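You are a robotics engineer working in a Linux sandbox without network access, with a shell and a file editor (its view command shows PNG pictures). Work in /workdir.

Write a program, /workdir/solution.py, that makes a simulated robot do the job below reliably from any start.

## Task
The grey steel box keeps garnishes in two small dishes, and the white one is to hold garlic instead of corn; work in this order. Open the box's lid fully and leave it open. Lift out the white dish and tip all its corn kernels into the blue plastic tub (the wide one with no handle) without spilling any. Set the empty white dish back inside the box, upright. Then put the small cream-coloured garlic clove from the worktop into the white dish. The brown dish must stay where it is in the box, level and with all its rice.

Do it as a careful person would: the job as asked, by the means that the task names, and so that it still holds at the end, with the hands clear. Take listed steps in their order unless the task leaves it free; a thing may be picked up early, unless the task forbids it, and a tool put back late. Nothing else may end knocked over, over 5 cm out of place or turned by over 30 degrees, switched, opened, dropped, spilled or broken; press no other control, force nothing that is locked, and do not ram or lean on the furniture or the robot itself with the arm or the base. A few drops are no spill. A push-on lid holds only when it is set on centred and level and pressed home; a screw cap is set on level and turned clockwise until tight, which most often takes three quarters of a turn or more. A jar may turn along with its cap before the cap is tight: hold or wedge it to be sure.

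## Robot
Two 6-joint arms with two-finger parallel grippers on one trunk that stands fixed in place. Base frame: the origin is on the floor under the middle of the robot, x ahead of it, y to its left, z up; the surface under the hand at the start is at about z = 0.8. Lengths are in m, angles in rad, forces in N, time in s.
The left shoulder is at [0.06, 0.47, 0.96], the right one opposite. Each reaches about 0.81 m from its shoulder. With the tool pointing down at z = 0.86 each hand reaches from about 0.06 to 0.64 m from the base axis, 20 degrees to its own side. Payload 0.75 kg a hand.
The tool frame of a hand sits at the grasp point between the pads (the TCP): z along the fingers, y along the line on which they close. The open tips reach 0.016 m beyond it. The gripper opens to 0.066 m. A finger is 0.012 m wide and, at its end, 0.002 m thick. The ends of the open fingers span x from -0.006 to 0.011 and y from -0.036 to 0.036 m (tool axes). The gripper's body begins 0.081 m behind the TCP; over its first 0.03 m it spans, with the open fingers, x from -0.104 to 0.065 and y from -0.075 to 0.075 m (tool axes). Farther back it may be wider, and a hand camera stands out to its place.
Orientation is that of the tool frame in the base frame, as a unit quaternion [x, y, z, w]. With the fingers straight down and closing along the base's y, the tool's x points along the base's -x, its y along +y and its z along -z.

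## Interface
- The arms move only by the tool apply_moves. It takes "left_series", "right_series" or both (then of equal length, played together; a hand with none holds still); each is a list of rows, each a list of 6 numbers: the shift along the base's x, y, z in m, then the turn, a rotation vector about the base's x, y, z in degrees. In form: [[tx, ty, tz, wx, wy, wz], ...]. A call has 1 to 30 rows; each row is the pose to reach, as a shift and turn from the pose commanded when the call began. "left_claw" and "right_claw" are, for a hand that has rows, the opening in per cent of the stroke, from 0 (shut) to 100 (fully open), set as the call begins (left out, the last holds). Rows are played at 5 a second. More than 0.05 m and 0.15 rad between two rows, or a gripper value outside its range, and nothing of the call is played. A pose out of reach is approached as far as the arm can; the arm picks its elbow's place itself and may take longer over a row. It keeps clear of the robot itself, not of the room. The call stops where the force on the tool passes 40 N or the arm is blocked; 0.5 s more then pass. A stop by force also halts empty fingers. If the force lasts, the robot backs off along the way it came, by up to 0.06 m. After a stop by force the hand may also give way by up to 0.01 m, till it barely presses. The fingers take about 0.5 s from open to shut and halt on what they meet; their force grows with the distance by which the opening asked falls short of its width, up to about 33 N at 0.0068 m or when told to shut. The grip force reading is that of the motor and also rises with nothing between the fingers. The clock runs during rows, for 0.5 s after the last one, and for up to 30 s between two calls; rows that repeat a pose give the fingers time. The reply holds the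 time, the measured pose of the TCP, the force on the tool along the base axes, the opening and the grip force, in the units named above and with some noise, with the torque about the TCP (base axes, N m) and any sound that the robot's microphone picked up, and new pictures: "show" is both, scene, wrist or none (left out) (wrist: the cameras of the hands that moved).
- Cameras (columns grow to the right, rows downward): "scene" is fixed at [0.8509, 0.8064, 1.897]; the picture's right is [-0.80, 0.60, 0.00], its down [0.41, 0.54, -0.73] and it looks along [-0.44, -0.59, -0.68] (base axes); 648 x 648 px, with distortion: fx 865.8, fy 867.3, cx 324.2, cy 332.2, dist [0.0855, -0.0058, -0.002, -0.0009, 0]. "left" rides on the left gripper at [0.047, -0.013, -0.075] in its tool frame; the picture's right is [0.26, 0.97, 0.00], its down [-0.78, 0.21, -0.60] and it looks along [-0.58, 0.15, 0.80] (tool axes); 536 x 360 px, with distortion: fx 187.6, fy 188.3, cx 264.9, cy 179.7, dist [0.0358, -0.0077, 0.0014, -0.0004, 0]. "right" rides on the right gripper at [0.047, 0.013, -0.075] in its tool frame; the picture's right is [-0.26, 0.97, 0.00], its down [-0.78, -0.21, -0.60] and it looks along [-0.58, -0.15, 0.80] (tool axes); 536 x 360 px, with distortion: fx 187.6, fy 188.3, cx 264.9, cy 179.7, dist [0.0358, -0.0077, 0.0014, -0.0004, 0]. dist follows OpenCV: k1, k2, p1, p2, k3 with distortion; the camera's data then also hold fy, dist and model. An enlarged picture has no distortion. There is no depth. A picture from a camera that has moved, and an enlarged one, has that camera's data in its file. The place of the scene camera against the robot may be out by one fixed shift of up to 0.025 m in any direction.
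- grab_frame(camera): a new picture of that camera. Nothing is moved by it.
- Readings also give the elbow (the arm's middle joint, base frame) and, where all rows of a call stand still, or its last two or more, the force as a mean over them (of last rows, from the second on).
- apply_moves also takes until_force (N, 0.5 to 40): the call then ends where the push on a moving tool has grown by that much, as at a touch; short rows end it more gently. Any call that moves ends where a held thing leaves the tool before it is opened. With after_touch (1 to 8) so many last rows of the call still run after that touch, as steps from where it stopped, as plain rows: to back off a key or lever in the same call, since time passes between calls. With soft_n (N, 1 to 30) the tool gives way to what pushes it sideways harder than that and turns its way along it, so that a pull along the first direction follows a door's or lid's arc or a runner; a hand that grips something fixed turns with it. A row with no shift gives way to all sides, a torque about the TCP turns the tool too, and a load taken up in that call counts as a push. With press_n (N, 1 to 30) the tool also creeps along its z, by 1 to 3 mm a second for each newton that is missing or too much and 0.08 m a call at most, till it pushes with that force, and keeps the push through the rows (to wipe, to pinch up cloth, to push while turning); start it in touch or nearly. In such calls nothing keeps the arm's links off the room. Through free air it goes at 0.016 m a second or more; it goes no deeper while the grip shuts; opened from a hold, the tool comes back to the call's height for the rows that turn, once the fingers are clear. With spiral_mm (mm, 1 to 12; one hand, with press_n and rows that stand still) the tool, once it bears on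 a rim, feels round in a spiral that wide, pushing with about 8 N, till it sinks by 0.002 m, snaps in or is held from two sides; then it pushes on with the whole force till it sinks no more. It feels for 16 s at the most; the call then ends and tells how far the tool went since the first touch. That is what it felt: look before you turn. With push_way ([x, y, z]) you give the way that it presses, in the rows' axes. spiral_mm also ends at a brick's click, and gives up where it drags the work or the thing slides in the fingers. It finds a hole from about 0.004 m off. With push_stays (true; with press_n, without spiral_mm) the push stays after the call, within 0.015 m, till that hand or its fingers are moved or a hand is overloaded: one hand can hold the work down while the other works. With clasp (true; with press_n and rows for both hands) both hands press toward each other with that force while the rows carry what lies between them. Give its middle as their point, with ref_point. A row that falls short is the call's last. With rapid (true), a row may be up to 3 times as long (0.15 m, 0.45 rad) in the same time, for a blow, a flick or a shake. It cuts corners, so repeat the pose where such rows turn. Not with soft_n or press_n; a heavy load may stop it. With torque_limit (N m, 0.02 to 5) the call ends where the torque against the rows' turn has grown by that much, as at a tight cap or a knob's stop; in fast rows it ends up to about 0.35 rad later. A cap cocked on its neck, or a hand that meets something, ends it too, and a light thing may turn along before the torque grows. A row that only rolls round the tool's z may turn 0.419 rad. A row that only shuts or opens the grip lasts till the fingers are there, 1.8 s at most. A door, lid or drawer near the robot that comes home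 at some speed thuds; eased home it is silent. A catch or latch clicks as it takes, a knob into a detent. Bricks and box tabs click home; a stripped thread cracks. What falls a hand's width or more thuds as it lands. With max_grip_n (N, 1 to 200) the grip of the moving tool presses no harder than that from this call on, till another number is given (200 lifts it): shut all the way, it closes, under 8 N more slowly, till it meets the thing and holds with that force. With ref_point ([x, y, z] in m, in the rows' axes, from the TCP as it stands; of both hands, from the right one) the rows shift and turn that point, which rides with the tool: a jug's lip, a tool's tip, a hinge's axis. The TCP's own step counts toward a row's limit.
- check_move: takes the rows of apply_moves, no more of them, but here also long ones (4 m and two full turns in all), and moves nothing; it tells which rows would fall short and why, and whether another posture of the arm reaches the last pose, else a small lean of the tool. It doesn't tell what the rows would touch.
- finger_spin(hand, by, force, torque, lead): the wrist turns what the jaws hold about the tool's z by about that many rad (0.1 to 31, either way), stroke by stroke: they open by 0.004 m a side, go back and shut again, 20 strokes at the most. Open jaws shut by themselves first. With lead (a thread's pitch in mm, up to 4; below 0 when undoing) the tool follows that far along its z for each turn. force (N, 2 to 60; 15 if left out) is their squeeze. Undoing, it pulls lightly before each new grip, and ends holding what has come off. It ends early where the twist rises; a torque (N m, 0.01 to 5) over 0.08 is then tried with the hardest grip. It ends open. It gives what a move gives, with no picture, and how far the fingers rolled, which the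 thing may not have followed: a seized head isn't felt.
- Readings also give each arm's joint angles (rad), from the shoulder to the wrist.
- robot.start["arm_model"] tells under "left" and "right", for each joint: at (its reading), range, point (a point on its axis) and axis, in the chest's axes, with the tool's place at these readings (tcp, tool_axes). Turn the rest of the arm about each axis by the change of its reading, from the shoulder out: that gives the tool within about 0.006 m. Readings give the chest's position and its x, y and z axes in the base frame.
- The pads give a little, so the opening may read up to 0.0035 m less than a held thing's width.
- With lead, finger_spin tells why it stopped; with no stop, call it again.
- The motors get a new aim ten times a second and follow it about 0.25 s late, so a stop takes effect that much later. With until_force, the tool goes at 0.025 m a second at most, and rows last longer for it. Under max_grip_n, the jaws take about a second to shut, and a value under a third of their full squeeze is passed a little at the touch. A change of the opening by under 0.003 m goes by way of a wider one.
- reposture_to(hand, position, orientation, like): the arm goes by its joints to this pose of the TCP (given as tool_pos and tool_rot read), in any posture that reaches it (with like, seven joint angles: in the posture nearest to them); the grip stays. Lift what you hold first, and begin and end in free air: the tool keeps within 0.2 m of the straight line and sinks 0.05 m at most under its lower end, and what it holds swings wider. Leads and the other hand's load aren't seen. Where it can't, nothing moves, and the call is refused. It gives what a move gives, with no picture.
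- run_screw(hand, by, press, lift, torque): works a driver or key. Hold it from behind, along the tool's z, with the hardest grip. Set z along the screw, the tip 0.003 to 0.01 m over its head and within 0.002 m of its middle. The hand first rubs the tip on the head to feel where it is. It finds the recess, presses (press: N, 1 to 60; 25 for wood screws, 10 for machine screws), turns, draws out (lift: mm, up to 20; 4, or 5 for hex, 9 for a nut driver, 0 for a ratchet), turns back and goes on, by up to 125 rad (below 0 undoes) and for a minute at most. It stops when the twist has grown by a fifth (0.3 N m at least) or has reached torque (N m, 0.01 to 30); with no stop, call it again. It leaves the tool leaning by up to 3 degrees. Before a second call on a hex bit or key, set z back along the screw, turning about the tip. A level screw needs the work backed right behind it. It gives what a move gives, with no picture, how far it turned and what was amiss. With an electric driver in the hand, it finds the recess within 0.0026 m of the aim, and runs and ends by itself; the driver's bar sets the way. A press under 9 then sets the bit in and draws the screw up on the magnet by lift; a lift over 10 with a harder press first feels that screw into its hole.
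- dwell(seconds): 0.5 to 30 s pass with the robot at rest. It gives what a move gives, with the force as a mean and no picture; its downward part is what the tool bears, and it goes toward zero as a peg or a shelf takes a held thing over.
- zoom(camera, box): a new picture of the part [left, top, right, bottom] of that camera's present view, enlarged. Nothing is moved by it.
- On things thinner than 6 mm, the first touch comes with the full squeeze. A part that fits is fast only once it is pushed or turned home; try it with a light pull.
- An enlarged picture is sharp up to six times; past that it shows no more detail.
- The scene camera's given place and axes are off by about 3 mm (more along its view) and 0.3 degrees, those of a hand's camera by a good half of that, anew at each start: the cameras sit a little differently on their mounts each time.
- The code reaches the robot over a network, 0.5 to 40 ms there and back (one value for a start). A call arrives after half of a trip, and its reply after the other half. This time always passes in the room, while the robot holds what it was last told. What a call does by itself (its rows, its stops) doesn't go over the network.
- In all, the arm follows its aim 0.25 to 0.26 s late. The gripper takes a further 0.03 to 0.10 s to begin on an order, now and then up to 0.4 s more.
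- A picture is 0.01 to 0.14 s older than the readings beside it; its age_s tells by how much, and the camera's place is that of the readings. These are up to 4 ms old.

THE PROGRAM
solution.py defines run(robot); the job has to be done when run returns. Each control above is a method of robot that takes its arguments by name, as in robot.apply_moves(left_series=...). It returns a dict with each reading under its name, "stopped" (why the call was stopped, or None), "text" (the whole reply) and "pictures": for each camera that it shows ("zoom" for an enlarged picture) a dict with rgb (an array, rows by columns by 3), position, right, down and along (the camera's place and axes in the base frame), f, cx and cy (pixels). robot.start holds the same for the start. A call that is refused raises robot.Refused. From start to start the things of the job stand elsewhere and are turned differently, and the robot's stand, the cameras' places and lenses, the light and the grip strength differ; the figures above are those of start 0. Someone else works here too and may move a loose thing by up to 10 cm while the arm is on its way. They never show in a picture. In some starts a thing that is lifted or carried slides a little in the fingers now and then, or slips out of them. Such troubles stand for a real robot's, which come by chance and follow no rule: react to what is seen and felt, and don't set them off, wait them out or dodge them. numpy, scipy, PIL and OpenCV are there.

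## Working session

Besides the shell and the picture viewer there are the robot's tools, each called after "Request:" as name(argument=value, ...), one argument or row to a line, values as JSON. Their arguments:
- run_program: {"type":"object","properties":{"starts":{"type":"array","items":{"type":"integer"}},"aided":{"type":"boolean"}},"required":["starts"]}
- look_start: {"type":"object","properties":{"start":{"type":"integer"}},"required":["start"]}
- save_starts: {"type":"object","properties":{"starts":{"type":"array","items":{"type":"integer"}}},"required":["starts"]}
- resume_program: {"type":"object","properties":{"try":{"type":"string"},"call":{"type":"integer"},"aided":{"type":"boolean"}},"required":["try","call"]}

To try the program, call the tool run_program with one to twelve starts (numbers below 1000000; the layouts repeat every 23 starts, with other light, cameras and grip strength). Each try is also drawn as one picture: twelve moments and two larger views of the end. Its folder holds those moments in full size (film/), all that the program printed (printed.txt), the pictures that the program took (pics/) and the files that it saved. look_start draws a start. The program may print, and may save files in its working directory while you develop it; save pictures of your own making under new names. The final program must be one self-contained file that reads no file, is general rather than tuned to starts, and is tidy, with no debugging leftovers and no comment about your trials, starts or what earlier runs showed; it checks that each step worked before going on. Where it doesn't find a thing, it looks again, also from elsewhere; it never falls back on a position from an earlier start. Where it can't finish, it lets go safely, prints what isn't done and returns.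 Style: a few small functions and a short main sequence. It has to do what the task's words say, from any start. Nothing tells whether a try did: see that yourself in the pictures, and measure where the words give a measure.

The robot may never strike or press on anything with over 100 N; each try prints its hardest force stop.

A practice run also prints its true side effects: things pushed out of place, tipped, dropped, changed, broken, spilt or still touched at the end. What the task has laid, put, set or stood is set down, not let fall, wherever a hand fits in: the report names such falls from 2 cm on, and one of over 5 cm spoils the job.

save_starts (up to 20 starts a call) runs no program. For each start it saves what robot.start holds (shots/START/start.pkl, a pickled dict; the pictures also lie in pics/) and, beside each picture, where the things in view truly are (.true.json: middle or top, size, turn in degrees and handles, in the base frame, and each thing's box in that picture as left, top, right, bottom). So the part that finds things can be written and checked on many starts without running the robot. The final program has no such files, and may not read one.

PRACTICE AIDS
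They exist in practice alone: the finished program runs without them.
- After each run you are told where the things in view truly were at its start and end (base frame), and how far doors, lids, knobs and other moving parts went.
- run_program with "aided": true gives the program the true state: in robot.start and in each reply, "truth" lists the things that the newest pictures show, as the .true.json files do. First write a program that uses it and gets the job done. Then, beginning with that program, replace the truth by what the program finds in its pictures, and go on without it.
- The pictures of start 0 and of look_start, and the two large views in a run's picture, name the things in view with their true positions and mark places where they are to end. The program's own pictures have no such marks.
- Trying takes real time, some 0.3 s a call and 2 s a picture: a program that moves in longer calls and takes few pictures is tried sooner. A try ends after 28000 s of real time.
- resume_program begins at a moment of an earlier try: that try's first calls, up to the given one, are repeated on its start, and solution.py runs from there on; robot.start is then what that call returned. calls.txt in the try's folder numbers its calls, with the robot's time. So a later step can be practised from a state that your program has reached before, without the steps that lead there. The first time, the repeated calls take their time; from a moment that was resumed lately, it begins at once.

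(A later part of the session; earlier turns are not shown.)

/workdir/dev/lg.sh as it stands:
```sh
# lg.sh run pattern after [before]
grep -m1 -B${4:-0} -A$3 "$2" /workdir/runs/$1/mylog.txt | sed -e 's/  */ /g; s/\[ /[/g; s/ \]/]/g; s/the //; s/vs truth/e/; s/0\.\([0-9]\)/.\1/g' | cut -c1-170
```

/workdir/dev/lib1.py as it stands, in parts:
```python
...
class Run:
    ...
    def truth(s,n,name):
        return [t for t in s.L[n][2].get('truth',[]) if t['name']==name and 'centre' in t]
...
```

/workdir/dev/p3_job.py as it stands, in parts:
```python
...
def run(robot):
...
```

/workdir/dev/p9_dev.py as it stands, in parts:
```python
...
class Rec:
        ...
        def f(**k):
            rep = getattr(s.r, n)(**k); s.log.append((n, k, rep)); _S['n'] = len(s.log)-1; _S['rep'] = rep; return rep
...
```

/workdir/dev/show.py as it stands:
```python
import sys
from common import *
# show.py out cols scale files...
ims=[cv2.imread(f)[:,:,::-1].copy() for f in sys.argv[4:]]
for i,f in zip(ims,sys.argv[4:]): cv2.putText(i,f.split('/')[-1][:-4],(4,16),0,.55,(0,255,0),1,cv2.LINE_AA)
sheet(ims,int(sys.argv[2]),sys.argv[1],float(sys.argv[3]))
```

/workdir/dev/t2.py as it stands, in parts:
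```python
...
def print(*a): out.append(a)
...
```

Request:
run_program(
  starts=[100,101,102,103,104,105,106,107,108,109,110,111],
  aided=true,
)

```text
start 100: the program ran to its end; ended at 167 s after 106 calls; force stops 0; side effects: dish was dropped, not set down; picture: runs/016_start100/film.png
truly, at the start (base frame, m): cash box lid middle [0.429, -0.12, 0.873], turned to -0.0 degrees (shut 0.0, open 100.0); plastic tub middle [0.358, 0.152, 0.845], turned -93.0 degrees; garlic clove middle [0.252, 0.089, 0.807], turned 47.0 degrees; cash box hook middle [0.331, -0.131, 0.834], turned to 80.0 degrees (shut 0.0, open 80.0); cash box middle [0.43, -0.12, 0.832], turned -90.0 degrees; press lever middle [0.65, -0.1, 0.997], turned to 115.0 degrees (shut -14.0, open 115.0); press plate middle [0.647, 0.215, 0.933], turned to 105.0 degrees (shut 0.0, open 105.0)
truly, at the end (base frame, m): cash box lid middle [0.544, -0.124, 0.953], turned to 100.0 degrees (shut 0.0, open 100.0); dip dish middle [0.356, 0.156, 0.819], turned 56.0 degrees; plastic tub middle [0.355, 0.148, 0.845], turned -93.0 degrees; cash box top [0.43, -0.125, 0.804], turned -89.0 degrees; garlic clove middle [0.252, 0.089, 0.807], turned 47.0 degrees; dip dish middle [0.431, -0.186, 0.819], turned -89.0 degrees; cash box hook middle [0.331, -0.137, 0.834], turned to 80.0 degrees (shut 0.0, open 80.0); plastic cup middle [0.57, -0.45, 0.854], turned -90.0 degrees; cash box middle [0.43, -0.125, 0.832], turned -89.0 degrees; press plate middle [0.647, 0.215, 0.933], turned to 105.0 degrees (shut 0.0, open 105.0); enamel mug middle [0.57, -0.59, 0.84], turned -70.0 degrees; kitchen scale middle [0.63, 0.42, 0.809], turned -90.0 degrees
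truly, parts that move: cash box lid turns from 0 (shut) to 100 (open) degrees: -0 at the start, -0 to 100 on the way, 100 at the end; cash box hook turns from 0 (shut) to 80 (open) degrees: 80 at the start, 80 to 80 on the way, 80 at the end; press lever turns from -14 (shut) to 115 (open) degrees: 115 at the start, 115 to 115 on the way, 115 at the end; press plate turns from 0 (shut) to 105 (open) degrees: 105 at the start, 105 to 105 on the way, 105 at the end; kitchen scale tare button slides from 0 (shut) to 2 (open) mm: -0 at the start, -0 to -0 on the way, -0 at the end
Trouble: what the left hand held slipped out
Trouble: the white dish was not found
Trouble: the white dish was not found
Not done: empty the white dish into the tub; put the garlic into the white dish

start 101: the program ran to its end; ended at 203 s after 154 calls; force stops 0; side effects: none; picture: runs/016_start101/film.png
truly, at the start (base frame, m): cash box lid middle [0.429, -0.07, 0.873], turned to -0.0 degrees (shut 0.0, open 100.0); plastic tub middle [0.367, 0.228, 0.845], turned 58.0 degrees; garlic clove middle [0.283, 0.078, 0.807], turned 143.0 degrees; cash box hook middle [0.331, -0.081, 0.834], turned to 80.0 degrees (shut 0.0, open 80.0); cash box middle [0.43, -0.07, 0.832], turned -90.0 degrees; press lever middle [0.65, -0.05, 0.997], turned to 115.0 degrees (shut -14.0, open 115.0); press plate middle [0.647, 0.265, 0.933], turned to 105.0 degrees (shut 0.0, open 105.0)
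truly, at the end (base frame, m): cash box lid middle [0.541, -0.076, 0.953], turned to 100.0 degrees (shut 0.0, open 100.0); dip dish middle [0.417, -0.017, 0.819], turned -101.0 degrees; plastic tub middle [0.367, 0.228, 0.845], turned 58.0 degrees; cash box top [0.427, -0.076, 0.804], turned -90.0 degrees; garlic clove middle [0.419, -0.016, 0.819], turned 120.0 degrees; dip dish middle [0.428, -0.137, 0.819], turned -90.0 degrees; kitchen scale tare button middle [0.544, 0.415, 0.819], slid to -0.0 (shut 0.0, open 0.002); plastic cup middle [0.57, -0.4, 0.854], turned -90.0 degrees; press plate middle [0.647, 0.265, 0.933], turned to 105.0 degrees (shut 0.0, open 105.0); cash box hook middle [0.328, -0.088, 0.834], turned to 80.0 degrees (shut 0.0, open 80.0); enamel mug middle [0.57, -0.54, 0.84], turned -70.0 degrees; cash box middle [0.427, -0.076, 0.832], turned -90.0 degrees; kitchen scale middle [0.63, 0.47, 0.809], turned -90.0 degrees
truly, parts that move: cash box lid turns from 0 (shut) to 100 (open) degrees: -0 at the start, -0 to 100 on the way, 100 at the end; cash box hook turns from 0 (shut) to 80 (open) degrees: 80 at the start, 80 to 80 on the way, 80 at the end; press lever turns from -14 (shut) to 115 (open) degrees: 115 at the start, 115 to 115 on the way, 115 at the end; press plate turns from 0 (shut) to 105 (open) degrees: 105 at the start, 105 to 105 on the way, 105 at the end; kitchen scale tare button slides from 0 (shut) to 2 (open) mm: -0 at the start, -0 to -0 on the way, -0 at the end

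start 102: the program ran to its end; ended at 256 s after 204 calls; force stops 0; side effects: none; picture: runs/016_start102/film.png
truly, at the start (base frame, m): cash box lid middle [0.429, -0.17, 0.873], turned to -0.0 degrees (shut 0.0, open 100.0); plastic tub middle [0.451, 0.193, 0.845], turned -93.0 degrees; garlic clove middle [0.253, 0.08, 0.807], turned -1.0 degrees; cash box hook middle [0.331, -0.181, 0.834], turned to 80.0 degrees (shut 0.0, open 80.0); cash box middle [0.43, -0.17, 0.832], turned -90.0 degrees; press lever middle [0.65, -0.15, 0.997], turned to 115.0 degrees (shut -14.0, open 115.0); press plate middle [0.647, 0.165, 0.933], turned to 105.0 degrees (shut 0.0, open 105.0)
truly, at the end (base frame, m): cash box lid middle [0.542, -0.172, 0.953], turned to 100.0 degrees (shut 0.0, open 100.0); dip dish middle [0.436, -0.108, 0.819], turned -85.0 degrees; plastic tub middle [0.451, 0.193, 0.845], turned -93.0 degrees; cash box top [0.429, -0.173, 0.804], turned -90.0 degrees; garlic clove middle [0.433, -0.111, 0.819], turned -8.0 degrees; dip dish middle [0.43, -0.233, 0.819], turned -90.0 degrees; cash box hook middle [0.33, -0.184, 0.834], turned to 80.0 degrees (shut 0.0, open 80.0); cash box middle [0.429, -0.173, 0.832], turned -90.0 degrees; plastic cup middle [0.57, -0.5, 0.854], turned -90.0 degrees; press lever middle [0.65, -0.15, 0.997], turned to 115.0 degrees (shut -14.0, open 115.0); kitchen scale middle [0.63, 0.37, 0.809], turned -90.0 degrees; press plate middle [0.647, 0.165, 0.933], turned to 105.0 degrees (shut 0.0, open 105.0)
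truly, parts that move: cash box lid turns from 0 (shut) to 100 (open) degrees: -0 at the start, -0 to 100 on the way, 100 at the end; cash box hook turns from 0 (shut) to 80 (open) degrees: 80 at the start, 80 to 80 on the way, 80 at the end; press lever turns from -14 (shut) to 115 (open) degrees: 115 at the start, 115 to 115 on the way, 115 at the end; press plate turns from 0 (shut) to 105 (open) degrees: 105 at the start, 105 to 105 on the way, 105 at the end; kitchen scale tare button slides from 0 (shut) to 2 (open) mm: -0 at the start, -0 to -0 on the way, -0 at the end

start 103: the program ran to its end; ended at 208 s after 155 calls; force stops 0; side effects: none; picture: runs/016_start103/film.png
truly, at the start (base frame, m): cash box lid middle [0.429, -0.07, 0.873], turned to -0.0 degrees (shut 0.0, open 100.0); plastic tub middle [0.398, 0.319, 0.845], turned 39.0 degrees; garlic clove middle [0.32, 0.084, 0.807], turned -147.0 degrees; cash box hook middle [0.331, -0.081, 0.834], turned to 80.0 degrees (shut 0.0, open 80.0); cash box middle [0.43, -0.07, 0.832], turned -90.0 degrees; press lever middle [0.65, -0.05, 0.997], turned to 115.0 degrees (shut -14.0, open 115.0)
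truly, at the end (base frame, m): cash box lid middle [0.542, -0.075, 0.953], turned to 100.0 degrees (shut 0.0, open 100.0); dip dish middle [0.414, -0.012, 0.819], turned -95.0 degrees; plastic tub middle [0.398, 0.319, 0.845], turned 39.0 degrees; cash box top [0.429, -0.076, 0.804], turned -89.0 degrees; garlic clove middle [0.412, -0.017, 0.818], turned -174.0 degrees; dip dish middle [0.43, -0.136, 0.819], turned -89.0 degrees; plastic cup middle [0.57, -0.4, 0.854], turned -90.0 degrees; kitchen scale tare button middle [0.544, 0.415, 0.819], slid to -0.0 (shut 0.0, open 0.002); press plate middle [0.647, 0.265, 0.933], turned to 105.0 degrees (shut 0.0, open 105.0); cash box hook middle [0.33, -0.088, 0.834], turned to 80.0 degrees (shut 0.0, open 80.0); enamel mug middle [0.57, -0.54, 0.84], turned -70.0 degrees; cash box middle [0.429, -0.076, 0.832], turned -89.0 degrees; kitchen scale middle [0.63, 0.47, 0.809], turned -90.0 degrees
truly, parts that move: cash box lid turns from 0 (shut) to 100 (open) degrees: -0 at the start, -0 to 100 on the way, 100 at the end; cash box hook turns from 0 (shut) to 80 (open) degrees: 80 at the start, 80 to 80 on the way, 80 at the end; press lever turns from -14 (shut) to 115 (open) degrees: 115 at the start, 115 to 115 on the way, 115 at the end; kitchen scale tare button slides from 0 (shut) to 2 (open) mm: -0 at the start, -0 to -0 on the way, -0 at the end; press plate turns from 0 (shut) to 105 (open) degrees: 105 at the start, 105 to 105 on the way, 105 at the end

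start 104: the program ran to its end; ended at 213 s after 154 calls; force stops 0; side effects: none; picture: runs/016_start104/film.png
truly, at the start (base frame, m): cash box lid middle [0.429, -0.17, 0.873], turned to -0.0 degrees (shut 0.0, open 100.0); plastic tub middle [0.374, 0.176, 0.845], turned -26.0 degrees; garlic clove middle [0.32, 0.0, 0.807], turned 30.0 degrees; cash box hook middle [0.331, -0.181, 0.834], turned to 80.0 degrees (shut 0.0, open 80.0); cash box middle [0.43, -0.17, 0.832], turned -90.0 degrees; press lever middle [0.65, -0.15, 0.997], turned to 115.0 degrees (shut -14.0, open 115.0); kitchen scale tare button middle [0.544, 0.315, 0.819], slid to -0.0 (shut 0.0, open 0.002)
truly, at the end (base frame, m): cash box lid middle [0.543, -0.17, 0.953], turned to 100.0 degrees (shut 0.0, open 100.0); dip dish middle [0.412, -0.113, 0.819], turned -124.0 degrees; plastic tub middle [0.374, 0.176, 0.845], turned -26.0 degrees; cash box top [0.43, -0.165, 0.804], turned -92.0 degrees; garlic clove middle [0.411, -0.113, 0.819], turned -17.0 degrees; dip dish middle [0.428, -0.225, 0.819], turned -92.0 degrees; cash box hook middle [0.33, -0.171, 0.834], turned to 80.0 degrees (shut 0.0, open 80.0); cash box middle [0.43, -0.165, 0.832], turned -92.0 degrees; kitchen scale tare button middle [0.544, 0.315, 0.819], slid to -0.0 (shut 0.0, open 0.002); plastic cup middle [0.57, -0.5, 0.854], turned -90.0 degrees; press lever middle [0.65, -0.15, 0.997], turned to 115.0 degrees (shut -14.0, open 115.0); kitchen scale middle [0.63, 0.37, 0.809], turned -90.0 degrees; press plate middle [0.647, 0.165, 0.933], turned to 105.0 degrees (shut 0.0, open 105.0); enamel mug middle [0.57, -0.64, 0.84], turned -70.0 degrees
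truly, parts that move: cash box lid turns from 0 (shut) to 100 (open) degrees: -0 at the start, -0 to 100 on the way, 100 at the end; cash box hook turns from 0 (shut) to 80 (open) degrees: 80 at the start, 80 to 80 on the way, 80 at the end; press lever turns from -14 (shut) to 115 (open) degrees: 115 at the start, 115 to 115 on the way, 115 at the end; kitchen scale tare button slides from 0 (shut) to 2 (open) mm: -0 at the start, -0 to -0 on the way, -0 at the end; press plate turns from 0 (shut) to 105 (open) degrees: 105 at the start, 105 to 105 on the way, 105 at the end

start 105: the program ran to its end; ended at 248 s after 179 calls; force stops 0; side effects: none; picture: runs/016_start105/film.png
truly, at the start (base frame, m): cash box lid middle [0.429, -0.07, 0.873], turned to -0.0 degrees (shut 0.0, open 100.0); plastic tub middle [0.437, 0.161, 0.845], turned 32.0 degrees; garlic clove middle [0.262, 0.003, 0.807], turned 32.0 degrees; cash box hook middle [0.331, -0.081, 0.834], turned to 80.0 degrees (shut 0.0, open 80.0); cash box middle [0.43, -0.07, 0.832], turned -90.0 degrees; press lever middle [0.65, -0.05, 0.997], turned to 115.0 degrees (shut -14.0, open 115.0)
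truly, at the end (base frame, m): cash box lid middle [0.544, -0.07, 0.953], turned to 100.0 degrees (shut 0.0, open 100.0); dip dish middle [0.421, -0.011, 0.819], turned -98.0 degrees; plastic tub middle [0.437, 0.161, 0.845], turned 32.0 degrees; cash box top [0.43, -0.07, 0.804], turned -90.0 degrees; garlic clove middle [0.417, -0.013, 0.819], turned 67.0 degrees; dip dish middle [0.43, -0.131, 0.819], turned -90.0 degrees; plastic cup middle [0.57, -0.4, 0.854], turned -90.0 degrees; enamel mug middle [0.57, -0.54, 0.84], turned -70.0 degrees; press plate middle [0.647, 0.265, 0.933], turned to 105.0 degrees (shut 0.0, open 105.0); cash box hook middle [0.331, -0.081, 0.834], turned to 80.0 degrees (shut 0.0, open 80.0); cash box middle [0.43, -0.07, 0.832], turned -90.0 degrees
truly, parts that move: cash box lid turns from 0 (shut) to 100 (open) degrees: -0 at the start, -0 to 100 on the way, 100 at the end; cash box hook turns from 0 (shut) to 80 (open) degrees: 80 at the start, 80 to 80 on the way, 80 at the end; press lever turns from -14 (shut) to 115 (open) degrees: 115 at the start, 115 to 115 on the way, 115 at the end; press plate turns from 0 (shut) to 105 (open) degrees: 105 at the start, 105 to 105 on the way, 105 at the end; kitchen scale tare button slides from 0 (shut) to 2 (open) mm: -0 at the start, -0 to -0 on the way, -0 at the end
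Trouble: the garlic is no longer where it was

start 106: the program ran to its end; ended at 220 s after 158 calls; force stops 0; side effects: none; picture: runs/016_start106/film.png
truly, at the start (base frame, m): cash box lid middle [0.479, -0.12, 0.873], turned to -0.0 degrees (shut 0.0, open 100.0); plastic tub middle [0.414, 0.251, 0.845], turned 60.0 degrees; garlic clove middle [0.34, 0.011, 0.807], turned 62.0 degrees; cash box hook middle [0.381, -0.131, 0.834], turned to 80.0 degrees (shut 0.0, open 80.0); cash box middle [0.48, -0.12, 0.832], turned -90.0 degrees
truly, at the end (base frame, m): cash box lid middle [0.598, -0.124, 0.953], turned to 100.0 degrees (shut 0.0, open 100.0); dip dish middle [0.468, -0.079, 0.819], turned -109.0 degrees; plastic tub middle [0.414, 0.251, 0.845], turned 60.0 degrees; garlic clove middle [0.469, -0.076, 0.818], turned 118.0 degrees; dip dish middle [0.484, -0.184, 0.819], turned -90.0 degrees; cash box hook middle [0.386, -0.134, 0.834], turned to 80.0 degrees (shut 0.0, open 80.0); plastic cup middle [0.62, -0.45, 0.854], turned -90.0 degrees; cash box middle [0.485, -0.123, 0.832], turned -90.0 degrees
truly, parts that move: cash box lid turns from 0 (shut) to 100 (open) degrees: -0 at the start, -0 to 100 on the way, 100 at the end; cash box hook turns from 0 (shut) to 80 (open) degrees: 80 at the start, 80 to 80 on the way, 80 at the end; press lever turns from -14 (shut) to 115 (open) degrees: 115 at the start, 115 to 115 on the way, 115 at the end; press plate turns from 0 (shut) to 105 (open) degrees: 105 at the start, 105 to 105 on the way, 105 at the end; kitchen scale tare button slides from 0 (shut) to 2 (open) mm: -0 at the start, -0 to -0 on the way, -0 at the end

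start 107: the program ran to its end; ended at 213 s after 155 calls; force stops 0; side effects: none; picture: runs/016_start107/film.png
truly, at the start (base frame, m): cash box lid middle [0.429, -0.17, 0.873], turned to -0.0 degrees (shut 0.0, open 100.0); plastic tub middle [0.32, 0.188, 0.845], turned -143.0 degrees; garlic clove middle [0.325, -0.006, 0.807], turned 134.0 degrees; cash box hook middle [0.331, -0.181, 0.834], turned to 80.0 degrees (shut 0.0, open 80.0); cash box middle [0.43, -0.17, 0.832], turned -90.0 degrees; press lever middle [0.65, -0.15, 0.997], turned to 115.0 degrees (shut -14.0, open 115.0); kitchen scale tare button middle [0.544, 0.315, 0.819], slid to -0.0 (shut 0.0, open 0.002)
truly, at the end (base frame, m): cash box lid middle [0.542, -0.17, 0.953], turned to 100.0 degrees (shut 0.0, open 100.0); dip dish middle [0.41, -0.121, 0.819], turned -121.0 degrees; plastic tub middle [0.32, 0.188, 0.845], turned -143.0 degrees; cash box top [0.429, -0.168, 0.804], turned -91.0 degrees; garlic clove middle [0.411, -0.118, 0.818], turned 119.0 degrees; dip dish middle [0.428, -0.229, 0.819], turned -90.0 degrees; cash box hook middle [0.329, -0.177, 0.834], turned to 80.0 degrees (shut 0.0, open 80.0); kitchen scale tare button middle [0.544, 0.315, 0.819], slid to -0.0 (shut 0.0, open 0.002); cash box middle [0.429, -0.168, 0.832], turned -91.0 degrees; plastic cup middle [0.57, -0.5, 0.854], turned -90.0 degrees; press lever middle [0.65, -0.15, 0.997], turned to 115.0 degrees (shut -14.0, open 115.0); kitchen scale middle [0.63, 0.37, 0.809], turned -90.0 degrees; press plate middle [0.647, 0.165, 0.933], turned to 105.0 degrees (shut 0.0, open 105.0); enamel mug middle [0.57, -0.64, 0.84], turned -70.0 degrees
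truly, parts that move: cash box lid turns from 0 (shut) to 100 (open) degrees: -0 at the start, -0 to 100 on the way, 100 at the end; cash box hook turns from 0 (shut) to 80 (open) degrees: 80 at the start, 80 to 80 on the way, 80 at the end; press lever turns from -14 (shut) to 115 (open) degrees: 115 at the start, 115 to 115 on the way, 115 at the end; kitchen scale tare button slides from 0 (shut) to 2 (open) mm: -0 at the start, -0 to -0 on the way, -0 at the end; press plate turns from 0 (shut) to 105 (open) degrees: 105 at the start, 105 to 105 on the way, 105 at the end

start 108: the program ran to its end; ended at 253 s after 179 calls; force stops 0; side effects: none; picture: runs/016_start108/film.png
truly, at the start (base frame, m): cash box lid middle [0.429, -0.12, 0.873], turned to -0.0 degrees (shut 0.0, open 100.0); plastic tub middle [0.434, 0.171, 0.845], turned -60.0 degrees; garlic clove middle [0.303, -0.099, 0.807], turned -74.0 degrees; cash box hook middle [0.331, -0.131, 0.834], turned to 80.0 degrees (shut 0.0, open 80.0); cash box middle [0.43, -0.12, 0.832], turned -90.0 degrees; press lever middle [0.65, -0.1, 0.997], turned to 115.0 degrees (shut -14.0, open 115.0); press plate middle [0.647, 0.215, 0.933], turned to 105.0 degrees (shut 0.0, open 105.0)
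truly, at the end (base frame, m): cash box lid middle [0.542, -0.121, 0.953], turned to 100.0 degrees (shut 0.0, open 100.0); dip dish middle [0.42, -0.068, 0.819], turned -106.0 degrees; plastic tub middle [0.434, 0.171, 0.845], turned -60.0 degrees; cash box top [0.429, -0.122, 0.804], turned -90.0 degrees; garlic clove middle [0.417, -0.068, 0.818], turned -38.0 degrees; dip dish middle [0.429, -0.182, 0.819], turned -90.0 degrees; cash box hook middle [0.329, -0.133, 0.834], turned to 80.0 degrees (shut 0.0, open 80.0); plastic cup middle [0.57, -0.45, 0.854], turned -90.0 degrees; cash box middle [0.429, -0.122, 0.832], turned -90.0 degrees; press plate middle [0.647, 0.215, 0.933], turned to 105.0 degrees (shut 0.0, open 105.0); enamel mug middle [0.57, -0.59, 0.84], turned -70.0 degrees; kitchen scale middle [0.63, 0.42, 0.809], turned -90.0 degrees
truly, parts that move: cash box lid turns from 0 (shut) to 100 (open) degrees: -0 at the start, -0 to 100 on the way, 100 at the end; cash box hook turns from 0 (shut) to 80 (open) degrees: 80 at the start, 80 to 80 on the way, 80 at the end; press lever turns from -14 (shut) to 115 (open) degrees: 115 at the start, 115 to 115 on the way, 115 at the end; press plate turns from 0 (shut) to 105 (open) degrees: 105 at the start, 105 to 105 on the way, 105 at the end; kitchen scale tare button slides from 0 (shut) to 2 (open) mm: -0 at the start, -0 to -0 on the way, -0 at the end
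Trouble: the garlic is no longer where it was

start 109: the program ran to its end; ended at 209 s after 157 calls; force stops 0; side effects: none; picture: runs/016_start109/film.png
truly, at the start (base frame, m): cash box lid middle [0.429, -0.07, 0.873], turned to -0.0 degrees (shut 0.0, open 100.0); plastic tub middle [0.331, 0.301, 0.845], turned -51.0 degrees; garlic clove middle [0.328, 0.102, 0.807], turned 99.0 degrees; cash box hook middle [0.331, -0.081, 0.834], turned to 80.0 degrees (shut 0.0, open 80.0); cash box middle [0.43, -0.07, 0.832], turned -90.0 degrees; press lever middle [0.65, -0.05, 0.997], turned to 115.0 degrees (shut -14.0, open 115.0)
truly, at the end (base frame, m): cash box lid middle [0.543, -0.074, 0.953], turned to 100.0 degrees (shut 0.0, open 100.0); dip dish middle [0.417, -0.017, 0.819], turned -101.0 degrees; plastic tub middle [0.331, 0.301, 0.845], turned -51.0 degrees; cash box top [0.43, -0.075, 0.804], turned -89.0 degrees; garlic clove middle [0.413, -0.025, 0.818], turned 69.0 degrees; dip dish middle [0.43, -0.135, 0.819], turned -89.0 degrees; plastic cup middle [0.57, -0.4, 0.854], turned -90.0 degrees; press plate middle [0.647, 0.265, 0.933], turned to 105.0 degrees (shut 0.0, open 105.0); cash box hook middle [0.33, -0.087, 0.834], turned to 80.0 degrees (shut 0.0, open 80.0); enamel mug middle [0.57, -0.54, 0.84], turned -70.0 degrees; cash box middle [0.43, -0.075, 0.832], turned -89.0 degrees; kitchen scale middle [0.63, 0.47, 0.809], turned -90.0 degrees
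truly, parts that move: cash box lid turns from 0 (shut) to 100 (open) degrees: -0 at the start, -0 to 100 on the way, 100 at the end; cash box hook turns from 0 (shut) to 80 (open) degrees: 80 at the start, 80 to 80 on the way, 80 at the end; press lever turns from -14 (shut) to 115 (open) degrees: 115 at the start, 115 to 115 on the way, 115 at the end; press plate turns from 0 (shut) to 105 (open) degrees: 105 at the start, 105 to 105 on the way, 105 at the end; kitchen scale tare button slides from 0 (shut) to 2 (open) mm: -0 at the start, -0 to -0 on the way, -0 at the end

start 110: the program ran to its end; ended at 217 s after 156 calls; force stops 0; side effects: none; picture: runs/016_start110/film.png
truly, at the start (base frame, m): cash box lid middle [0.429, -0.07, 0.873], turned to -0.0 degrees (shut 0.0, open 100.0); plastic tub middle [0.339, 0.264, 0.845], turned 45.0 degrees; garlic clove middle [0.275, 0.055, 0.807], turned -106.0 degrees; cash box hook middle [0.331, -0.081, 0.834], turned to 80.0 degrees (shut 0.0, open 80.0); cash box middle [0.43, -0.07, 0.832], turned -90.0 degrees; press lever middle [0.65, -0.05, 0.997], turned to 115.0 degrees (shut -14.0, open 115.0)
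truly, at the end (base frame, m): cash box lid middle [0.543, -0.073, 0.953], turned to 100.0 degrees (shut 0.0, open 100.0); dip dish middle [0.423, -0.012, 0.819], turned -87.0 degrees; plastic tub middle [0.339, 0.264, 0.845], turned 45.0 degrees; cash box top [0.43, -0.074, 0.804], turned -89.0 degrees; garlic clove middle [0.424, -0.012, 0.818], turned -127.0 degrees; dip dish middle [0.43, -0.134, 0.819], turned -89.0 degrees; plastic cup middle [0.57, -0.4, 0.854], turned -90.0 degrees; cash box hook middle [0.331, -0.085, 0.834], turned to 80.0 degrees (shut 0.0, open 80.0); press plate middle [0.647, 0.265, 0.933], turned to 105.0 degrees (shut 0.0, open 105.0); enamel mug middle [0.57, -0.54, 0.84], turned -70.0 degrees; cash box middle [0.43, -0.074, 0.832], turned -89.0 degrees; kitchen scale middle [0.63, 0.47, 0.809], turned -90.0 degrees
truly, parts that move: cash box lid turns from 0 (shut) to 100 (open) degrees: -0 at the start, -0 to 100 on the way, 100 at the end; cash box hook turns from 0 (shut) to 80 (open) degrees: 80 at the start, 80 to 80 on the way, 80 at the end; press lever turns from -14 (shut) to 115 (open) degrees: 115 at the start, 115 to 115 on the way, 115 at the end; press plate turns from 0 (shut) to 105 (open) degrees: 105 at the start, 105 to 105 on the way, 105 at the end; kitchen scale tare button slides from 0 (shut) to 2 (open) mm: -0 at the start, -0 to -0 on the way, -0 at the end

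start 111: the program ran to its end; ended at 209 s after 156 calls; force stops 0; side effects: none; picture: runs/016_start111/film.png
truly, at the start (base frame, m): cash box lid middle [0.429, -0.07, 0.873], turned to -0.0 degrees (shut 0.0, open 100.0); plastic tub middle [0.321, 0.278, 0.845], turned 100.0 degrees; garlic clove middle [0.267, 0.057, 0.807], turned -158.0 degrees; cash box hook middle [0.331, -0.081, 0.834], turned to 80.0 degrees (shut 0.0, open 80.0); cash box middle [0.43, -0.07, 0.832], turned -90.0 degrees; press lever middle [0.65, -0.05, 0.997], turned to 115.0 degrees (shut -14.0, open 115.0)
truly, at the end (base frame, m): cash box lid middle [0.549, -0.07, 0.953], turned to 100.0 degrees (shut 0.0, open 100.0); dip dish middle [0.425, -0.015, 0.819], turned -98.0 degrees; plastic tub middle [0.321, 0.278, 0.845], turned 100.0 degrees; cash box top [0.436, -0.072, 0.804], turned -89.0 degrees; garlic clove middle [0.423, -0.024, 0.818], turned 166.0 degrees; dip dish middle [0.436, -0.132, 0.819], turned -89.0 degrees; plastic cup middle [0.57, -0.4, 0.854], turned -90.0 degrees; kitchen scale tare button middle [0.544, 0.415, 0.819], slid to -0.0 (shut 0.0, open 0.002); press plate middle [0.647, 0.265, 0.933], turned to 105.0 degrees (shut 0.0, open 105.0); cash box hook middle [0.337, -0.084, 0.834], turned to 80.0 degrees (shut 0.0, open 80.0); enamel mug middle [0.57, -0.54, 0.84], turned -70.0 degrees; cash box middle [0.436, -0.072, 0.832], turned -89.0 degrees; kitchen scale middle [0.63, 0.47, 0.809], turned -90.0 degrees
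truly, parts that move: cash box lid turns from 0 (shut) to 100 (open) degrees: -0 at the start, -0 to 100 on the way, 100 at the end; cash box hook turns from 0 (shut) to 80 (open) degrees: 80 at the start, 80 to 80 on the way, 80 at the end; press lever turns from -14 (shut) to 115 (open) degrees: 115 at the start, 115 to 115 on the way, 115 at the end; kitchen scale tare button slides from 0 (shut) to 2 (open) mm: -0 at the start, -0 to -0 on the way, -0 at the end; press plate turns from 0 (shut) to 105 (open) degrees: 105 at the start, 105 to 105 on the way, 105 at the end
```

```bash
cd /workdir; cat > dev/slip.py <<'E'
import pickle,numpy as np,sys
L=pickle.load(open('/workdir/runs/'+sys.argv[1]+'/log.pkl','rb'))
np.set_printoptions(precision=3,suppress=True,linewidth=200)
for i,(n,k,r) in enumerate(L):
    if 'left the tool' in r.get('text',''):
        s_='left' if 'left_series' in k else 'right'
        for j in range(i-int(sys.argv[2]),i+2):
            n,k,r=L[j]
            if n=='apply_moves' and s_+'_series' in k:
                s=np.array(k[s_+'_series'])
                print(j,len(s),s[-1].round(3),r['t'],r[s_+'_tool_pos'],r[s_+'_grip_width'],r[s_+'_gripper_force'],r[s_+'_ft_force'],(r['stopped'] or '')[:30], [l for l in r['text'].split('\n') if 'sound' in l or 'heard' in l or 'microphone' in l])
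E
python dev/slip.py 016_start100 14; grep -n "best\|see" runs/016_start100/mylog.txt | sed -n 9,22p | cut -c1-160; ls runs/016_start100/film
```

```text
56 1 [ 0.003 -0.003 -0.005  0.     0.     0.   ] 86.2 [0.3824, -0.0569, 0.8581] 0.017 0.1 [-17.6, 27.3, -1.0]  []
57 1 [ 0.     0.001 -0.004  0.     0.     0.   ] 86.9 [0.3826, -0.0569, 0.8557] 0.017 0.0 [-12.1, 19.2, 1.2]  []
58 1 [ 0.001  0.    -0.004  0.     0.     0.   ] 87.7 [0.3843, -0.0573, 0.8541] 0.017 0.1 [-4.7, 7.0, 3.1]  []
59 1 [-0.001  0.    -0.004  0.     0.     0.   ] 88.4 [0.3849, -0.0579, 0.8521] 0.017 0.0 [2.9, -5.3, 6.5]  []
60 1 [-0.001  0.    -0.004  0.     0.     0.   ] 89.1 [0.3845, -0.057, 0.847] 0.017 0.2 [4.2, -6.7, 5.2]  []
61 1 [-0.    -0.001 -0.001  0.     0.     0.   ] 89.9 [0.3843, -0.0567, 0.8447] 0.017 0.1 [-8.4, 15.1, 1.2]  []
62 5 [0. 0. 0. 0. 0. 0.] 91.6 [0.3851, -0.0576, 0.8456] 0.0023 32.1 [-2.5, 4.2, 3.9]  []
63 11 [-0.007  0.011  0.13   0.     0.     0.   ] 94.3 [0.3779, -0.0469, 0.9401] 0.0022 32.3 [10.2, -17.3, -4.2]  []
64 20 [ -0.03    0.224   0.012  -4.121  18.857 136.753] 99.0 [0.3474, 0.1743, 0.9749] 0.0022 31.6 [13.2, -15.1, 1.0]  []
66 3 [ 0.023 -0.046 -0.018  0.     0.     0.   ] 101.0 [0.3686, 0.1334, 0.9679] 0.0021 31.8 [-12.1, 15.2, -5.6]  []
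68 4 [ -0.001  -0.009   0.022 -29.646   4.594  -0.   ] 103.2 [0.3694, 0.1189, 0.978] 0.0 24.1 [15.6, -12.8, 0.8]  []
70 5 [  0.002   0.015  -0.002 -32.611   5.053   0.   ] 104.0 [0.3688, 0.1204, 0.9789] 0.0 24.3 [-11.3, 9.0, -4.5] stopped in row 1 (left hand):  []
71 5 [ 0.     0.     0.    -7.618  0.136 -0.586] 105.6 [0.3695, 0.1175, 0.9726] 0.0199 0.1 [11.2, -8.1, 1.2]  []
32:best the white dish 6.3 [ -0.04    0.011   0.033 -56.538  15.     49.462]
34:  see 39 l the white dish [ 0.4214 -0.0721  0.8134  0.3206] vs truth [-8.6 -2.1  9.4] [0.4, -0.3, -0.85]
36:  see 48 l the white dish [ 0.4233 -0.0704  0.8131 -1.0374] vs truth [-6.7 -0.4  9.1] [0.42, -0.33, -0.89]
38:  see 54 l the white dish [ 0.4241 -0.0697  0.8125 -2.8045] vs truth [-5.9  0.3  8.5] [0.46, -0.29, -0.89]
42:best the tub 18.1 81.192
44:  see 65 l the tub [ 0.3478  0.1411  0.8027 -1.2157] vs truth [-10.2 -10.9   2.7] [0.65, 0.75, 0.01]
46:  see 67 l the tub [0.3509 0.1434 0.8028 1.0092] vs truth [-7.1 -8.6  2.8] [0.67, 0.71, 0.01]
48:  see 69 l the tub None vs truth None None
57:  see 78 l the tub [ 0.3465  0.1425  0.8077 -1.273 ] vs truth [-8.5 -5.5  7.7] [0.35, 0.46, 0.0]
59:  see 80 l the white dish None vs truth None [0.17, -0.51, -0.74]
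61:  see 82 l the white dish None vs truth None [0.18, -0.52, -0.71]
63:  see 84 l the white dish None vs truth None [0.22, -0.58, -0.82]
65:  see 86 l the white dish None vs truth None [0.15, -0.56, -0.74]
67:  see 88 l the white dish None vs truth None None
00_0s.png
01_12s.png
02_32s.png
03_43s.png
04_55s.png
05_68s.png
06_85s.png
07_99s.png
08_112s.png
09_128s.png
10_156s.png
11_167s.png
```

View /workdir/runs/016_start100/film.png

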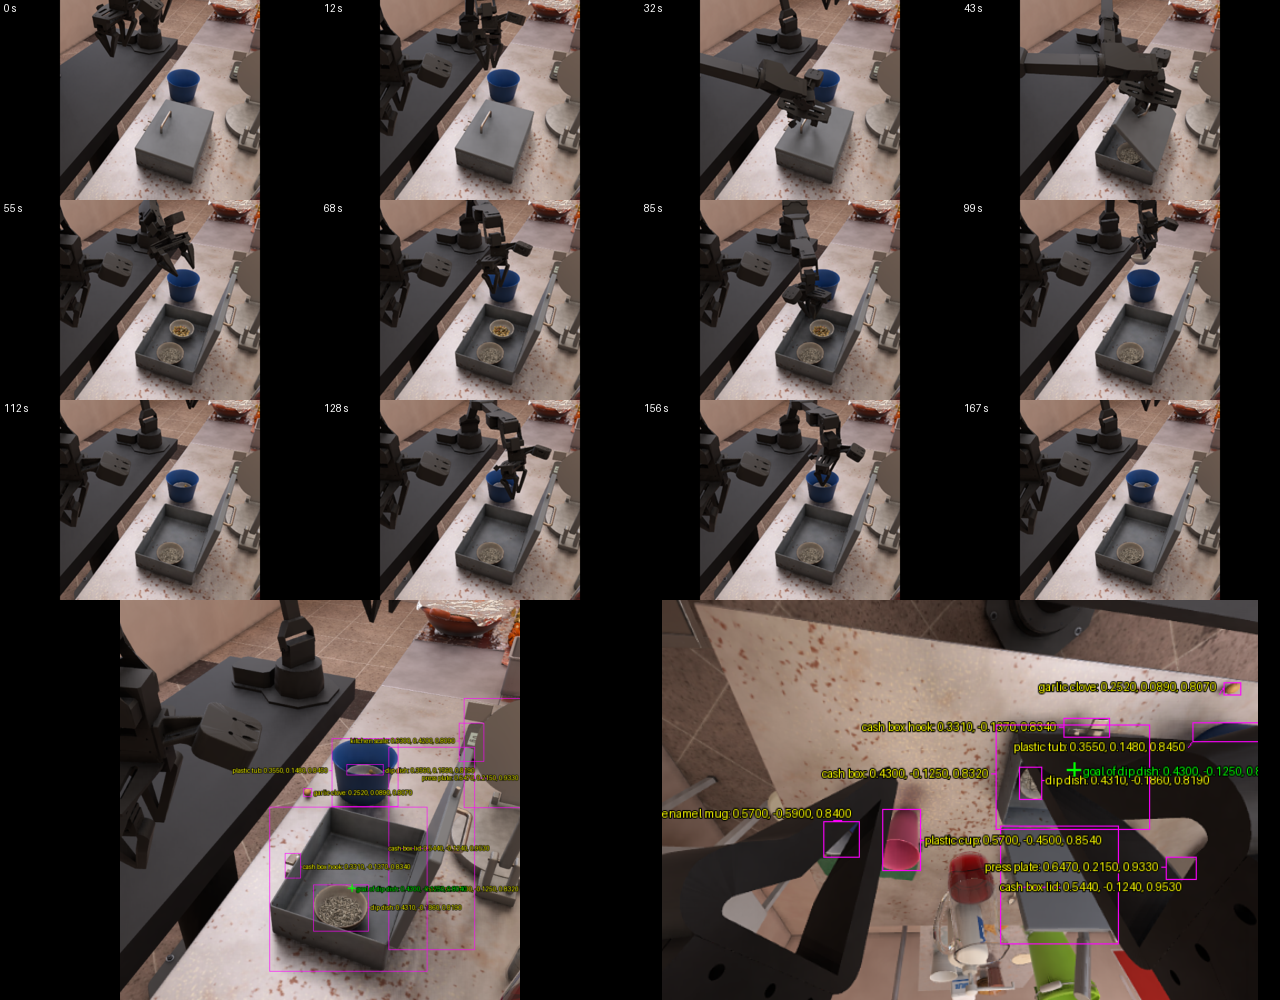

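```bash
cd /workdir; python - <<'E'
import pickle,glob,os,subprocess
fs=[]
for s in (100,101,104,108):
    d=f'runs/016_start{s}'
    F=pickle.load(open(d+'/finds.pkl','rb'))
    ns=[f['n'] for f in F if f['thing']=='the tub']
    fs+=[f'{d}/v{n:03d}.jpg' for n in ns[1:4]]
subprocess.run(['python','dev/show.py','/tmp/a.png','3','0.8']+fs)
E
for s in 101 102 103 104 105 106 107 108 109 110 111; do grep "see.*the tub" runs/016_start$s/mylog.txt | sed -e 's/.*vs truth//; s/  */ /g' | tr '\n' '|'; echo; done
```

```text
 [ -5.2 -21.8 -2.1] [0.64, 0.75, 0.01]| [-11.3 -5.9 -4.3] [0.64, 0.72, 0.01]| [-2. -5.5 0.4] [0.69, 0.75, 0.01]| None None|
 [-4.9 -9.9 -3. ] [0.66, 0.76, 0.01]| [-3. -7.9 -2.6] [0.74, 0.76, 0.01]| [-0.4 -4.4 0.8] [0.69, 0.75, 0.01]| None [0.22, 0.0, 0.0]|
 [ 5.9 0.6 -5.2] [0.7, 0.77, 0.02]| [-0.8 3.4 -3.4] [0.64, 0.75, 0.02]| [-3.5 0.5 -4.3] [0.72, 0.78, 0.01]| None None|
 [ 7.9 -1.7 -3.6] [0.69, 0.75, 0.01]| [ 5. 1.6 -3.7] [0.74, 0.78, 0.01]| [ 5.2 0.3 -3.1] [0.75, 0.77, 0.01]| None [0.31, 0.0, 0.0]|
 [ 0.6 6. -4.1] [0.7, 0.77, 0.02]| [ 1.8 4. -2.4] [0.73, 0.77, 0.02]| [ 3.5 3.8 -2.4] [0.72, 0.76, 0.03]| None [0.22, 0.0, 0.0]|
 [ 3.3 3.3 -1.3] [0.73, 0.77, 0.01]| [ 2.3 7.8 -2.5] [0.74, 0.79, 0.01]| [ 1.8 4.3 -2.9] [0.77, 0.79, 0.01]| None [0.21, 0.0, 0.0]|
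 [ 6. 0. -5.9] [0.54, 0.7, 0.01]| [ 7.4 6. -4.2] [0.74, 0.78, 0.01]| [ 7.4 1.7 -4.9] [0.69, 0.76, 0.01]| [ 1.4 1.6 -5.2] [0.43, 0.73, 0.0]|
 [-2.4 4. -6.8] [0.67, 0.75, 0.01]| [-6.3 7.1 -2.2] [0.67, 0.77, 0.01]| [-3.3 8.8 -4.8] [0.76, 0.78, 0.01]| None None|
 [-2.5 6.4 0.1] [0.58, 0.75, 0.01]| [-1.7 6.3 -6.5] [0.74, 0.78, 0.01]| [-0.1 4.5 -4.8] [0.75, 0.78, 0.01]| None None|
 [ -3.9 -13.3 -3.1] [0.59, 0.73, 0.01]| [-2.7 -8.9 0.3] [0.75, 0.77, 0.01]| [-2.8 -7.5 0.1] [0.74, 0.75, 0.01]| None None|
 [ 1.2 7.4 -0.6] [0.64, 0.75, 0.01]| [-1. 4.9 -3.2] [0.77, 0.78, 0.01]| [ 1.4 4.2 -2.7] [0.75, 0.78, 0.01]| None None|
```

View /tmp/a.png

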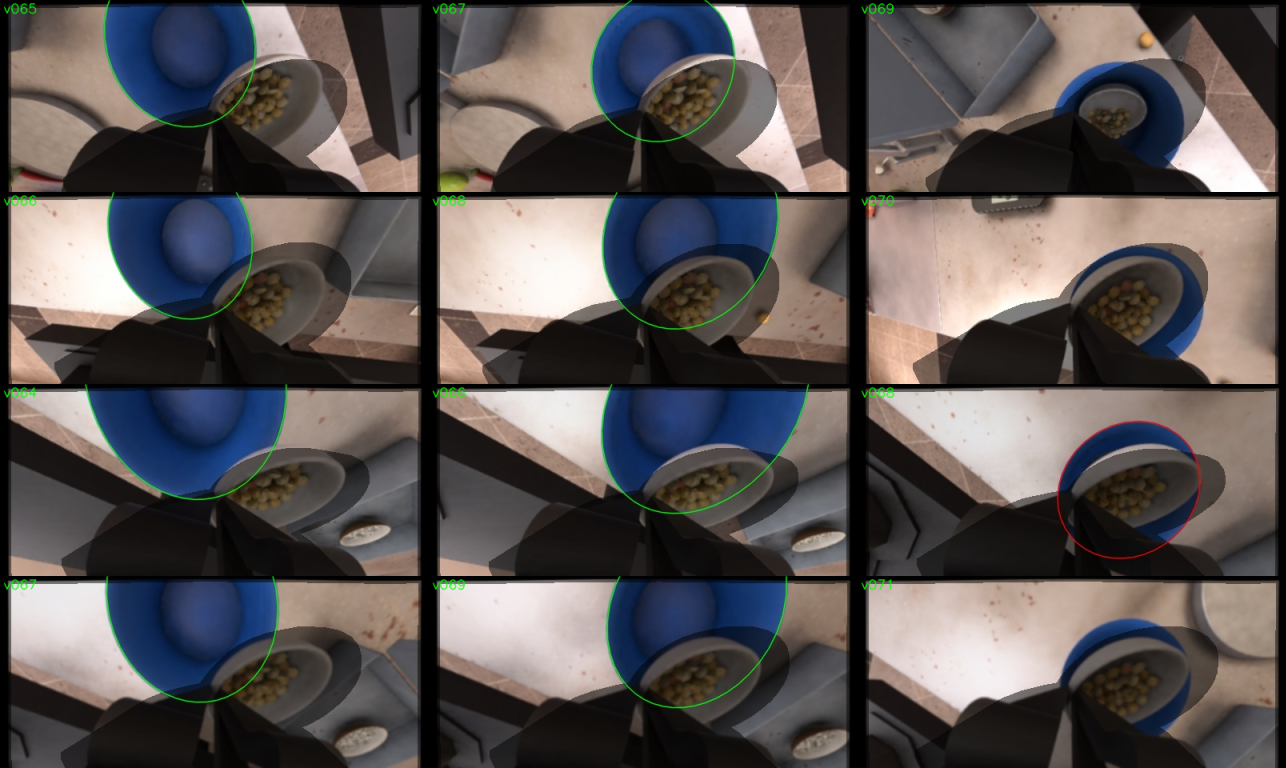

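```bash
cd /workdir/dev; cp core.py core_016.py; python - <<'E'
import glob,re,numpy as np
v=[]
for f in glob.glob('/workdir/runs/01[56]_start*/mylog.txt'):
    for l in open(f):
        m=re.match(r'  see \d+ \w the white dish (\[.*?\]|None) vs truth.*\[([^\[]*)\]$',l.strip('\n'))
        if m:
            c=[float(x) for x in m.group(2).split(',')]; v.append((m.group(1)!='None',*c))
v=np.array(v);t=v[v[:,0]>0];n=v[v[:,0]==0]
print(len(t),np.percentile(t[:,2],[0,1,5,50]),np.percentile(t[:,2]-t[:,3],[0,1,5,50]));print(n[:,1:].round(2).tolist())
E
grep -n "see.*box\|see.*corn\|see.*dish" /workdir/runs/016_start100/mylog.txt | head -12 | cut -c1-100; sed -n 68,73p /workdir/runs/016_start100/calls.txt | cut -c1-120
```

```text
149 [-0.43  -0.396 -0.33  -0.15 ] [0.46   0.4648 0.55   0.63  ]
[[0.17, -0.51, -0.74], [0.18, -0.52, -0.71], [0.22, -0.58, -0.82], [0.15, -0.56, -0.74], [0.18, -0.5, -0.73], [0.16, -0.56, -0.73], [0.22, -0.57, -0.82], [0.17, -0.56, -0.74]]
4:  see 4 l the box [ 0.4208 -0.1233  0.802  -1.7962] vs truth [-9.2 -3.3  2. ] [0.19, 0.23, 0.02]
6:  see 6 l the box [ 0.4249 -0.1214  0.8027 -1.824 ] vs truth [-5.1 -1.4  2.7] [0.19, 0.23, 0.03]
9:  see 9 r the box [ 0.4327 -0.1166  0.7963 -1.4079] vs truth [ 2.7  3.4 -3.7] [0.19, 0.25, 0.04]
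11:  see 11 r the box [ 0.4309 -0.1237  0.7959 -0.1781] vs truth [ 0.9 -3.7 -4.1] [0.21, 0.24, 0.03]
24:  see 30 l the corn [ 0.4147 -0.086   0.7965  2.8222] vs truth [-15.3 -16.   -7.5] [0.27, 0.32, 0
26:  see 32 l the white dish [ 0.4184 -0.0754  0.8135  1.9588] vs truth [-11.6  -5.4   9.5] [0.43, -
30:  see 36 l the white dish [ 0.419  -0.0733  0.8135  0.3653] vs truth [-11.   -3.3   9.5] [0.4, -0
34:  see 39 l the white dish [ 0.4214 -0.0721  0.8134  0.3206] vs truth [-8.6 -2.1  9.4] [0.4, -0.3,
36:  see 48 l the white dish [ 0.4233 -0.0704  0.8131 -1.0374] vs truth [-6.7 -0.4  9.1] [0.42, -0.3
38:  see 54 l the white dish [ 0.4241 -0.0697  0.8125 -2.8045] vs truth [-5.9  0.3  8.5] [0.46, -0.2
59:  see 80 l the white dish None vs truth None [0.17, -0.51, -0.74]
61:  see 82 l the white dish None vs truth None [0.18, -0.52, -0.71]
68 103.2 s apply_moves
69 103.2 s grab_frame
70 104.0 s apply_moves
71 105.6 s apply_moves
72 110.5 s apply_moves
73 111.9 s apply_moves
```

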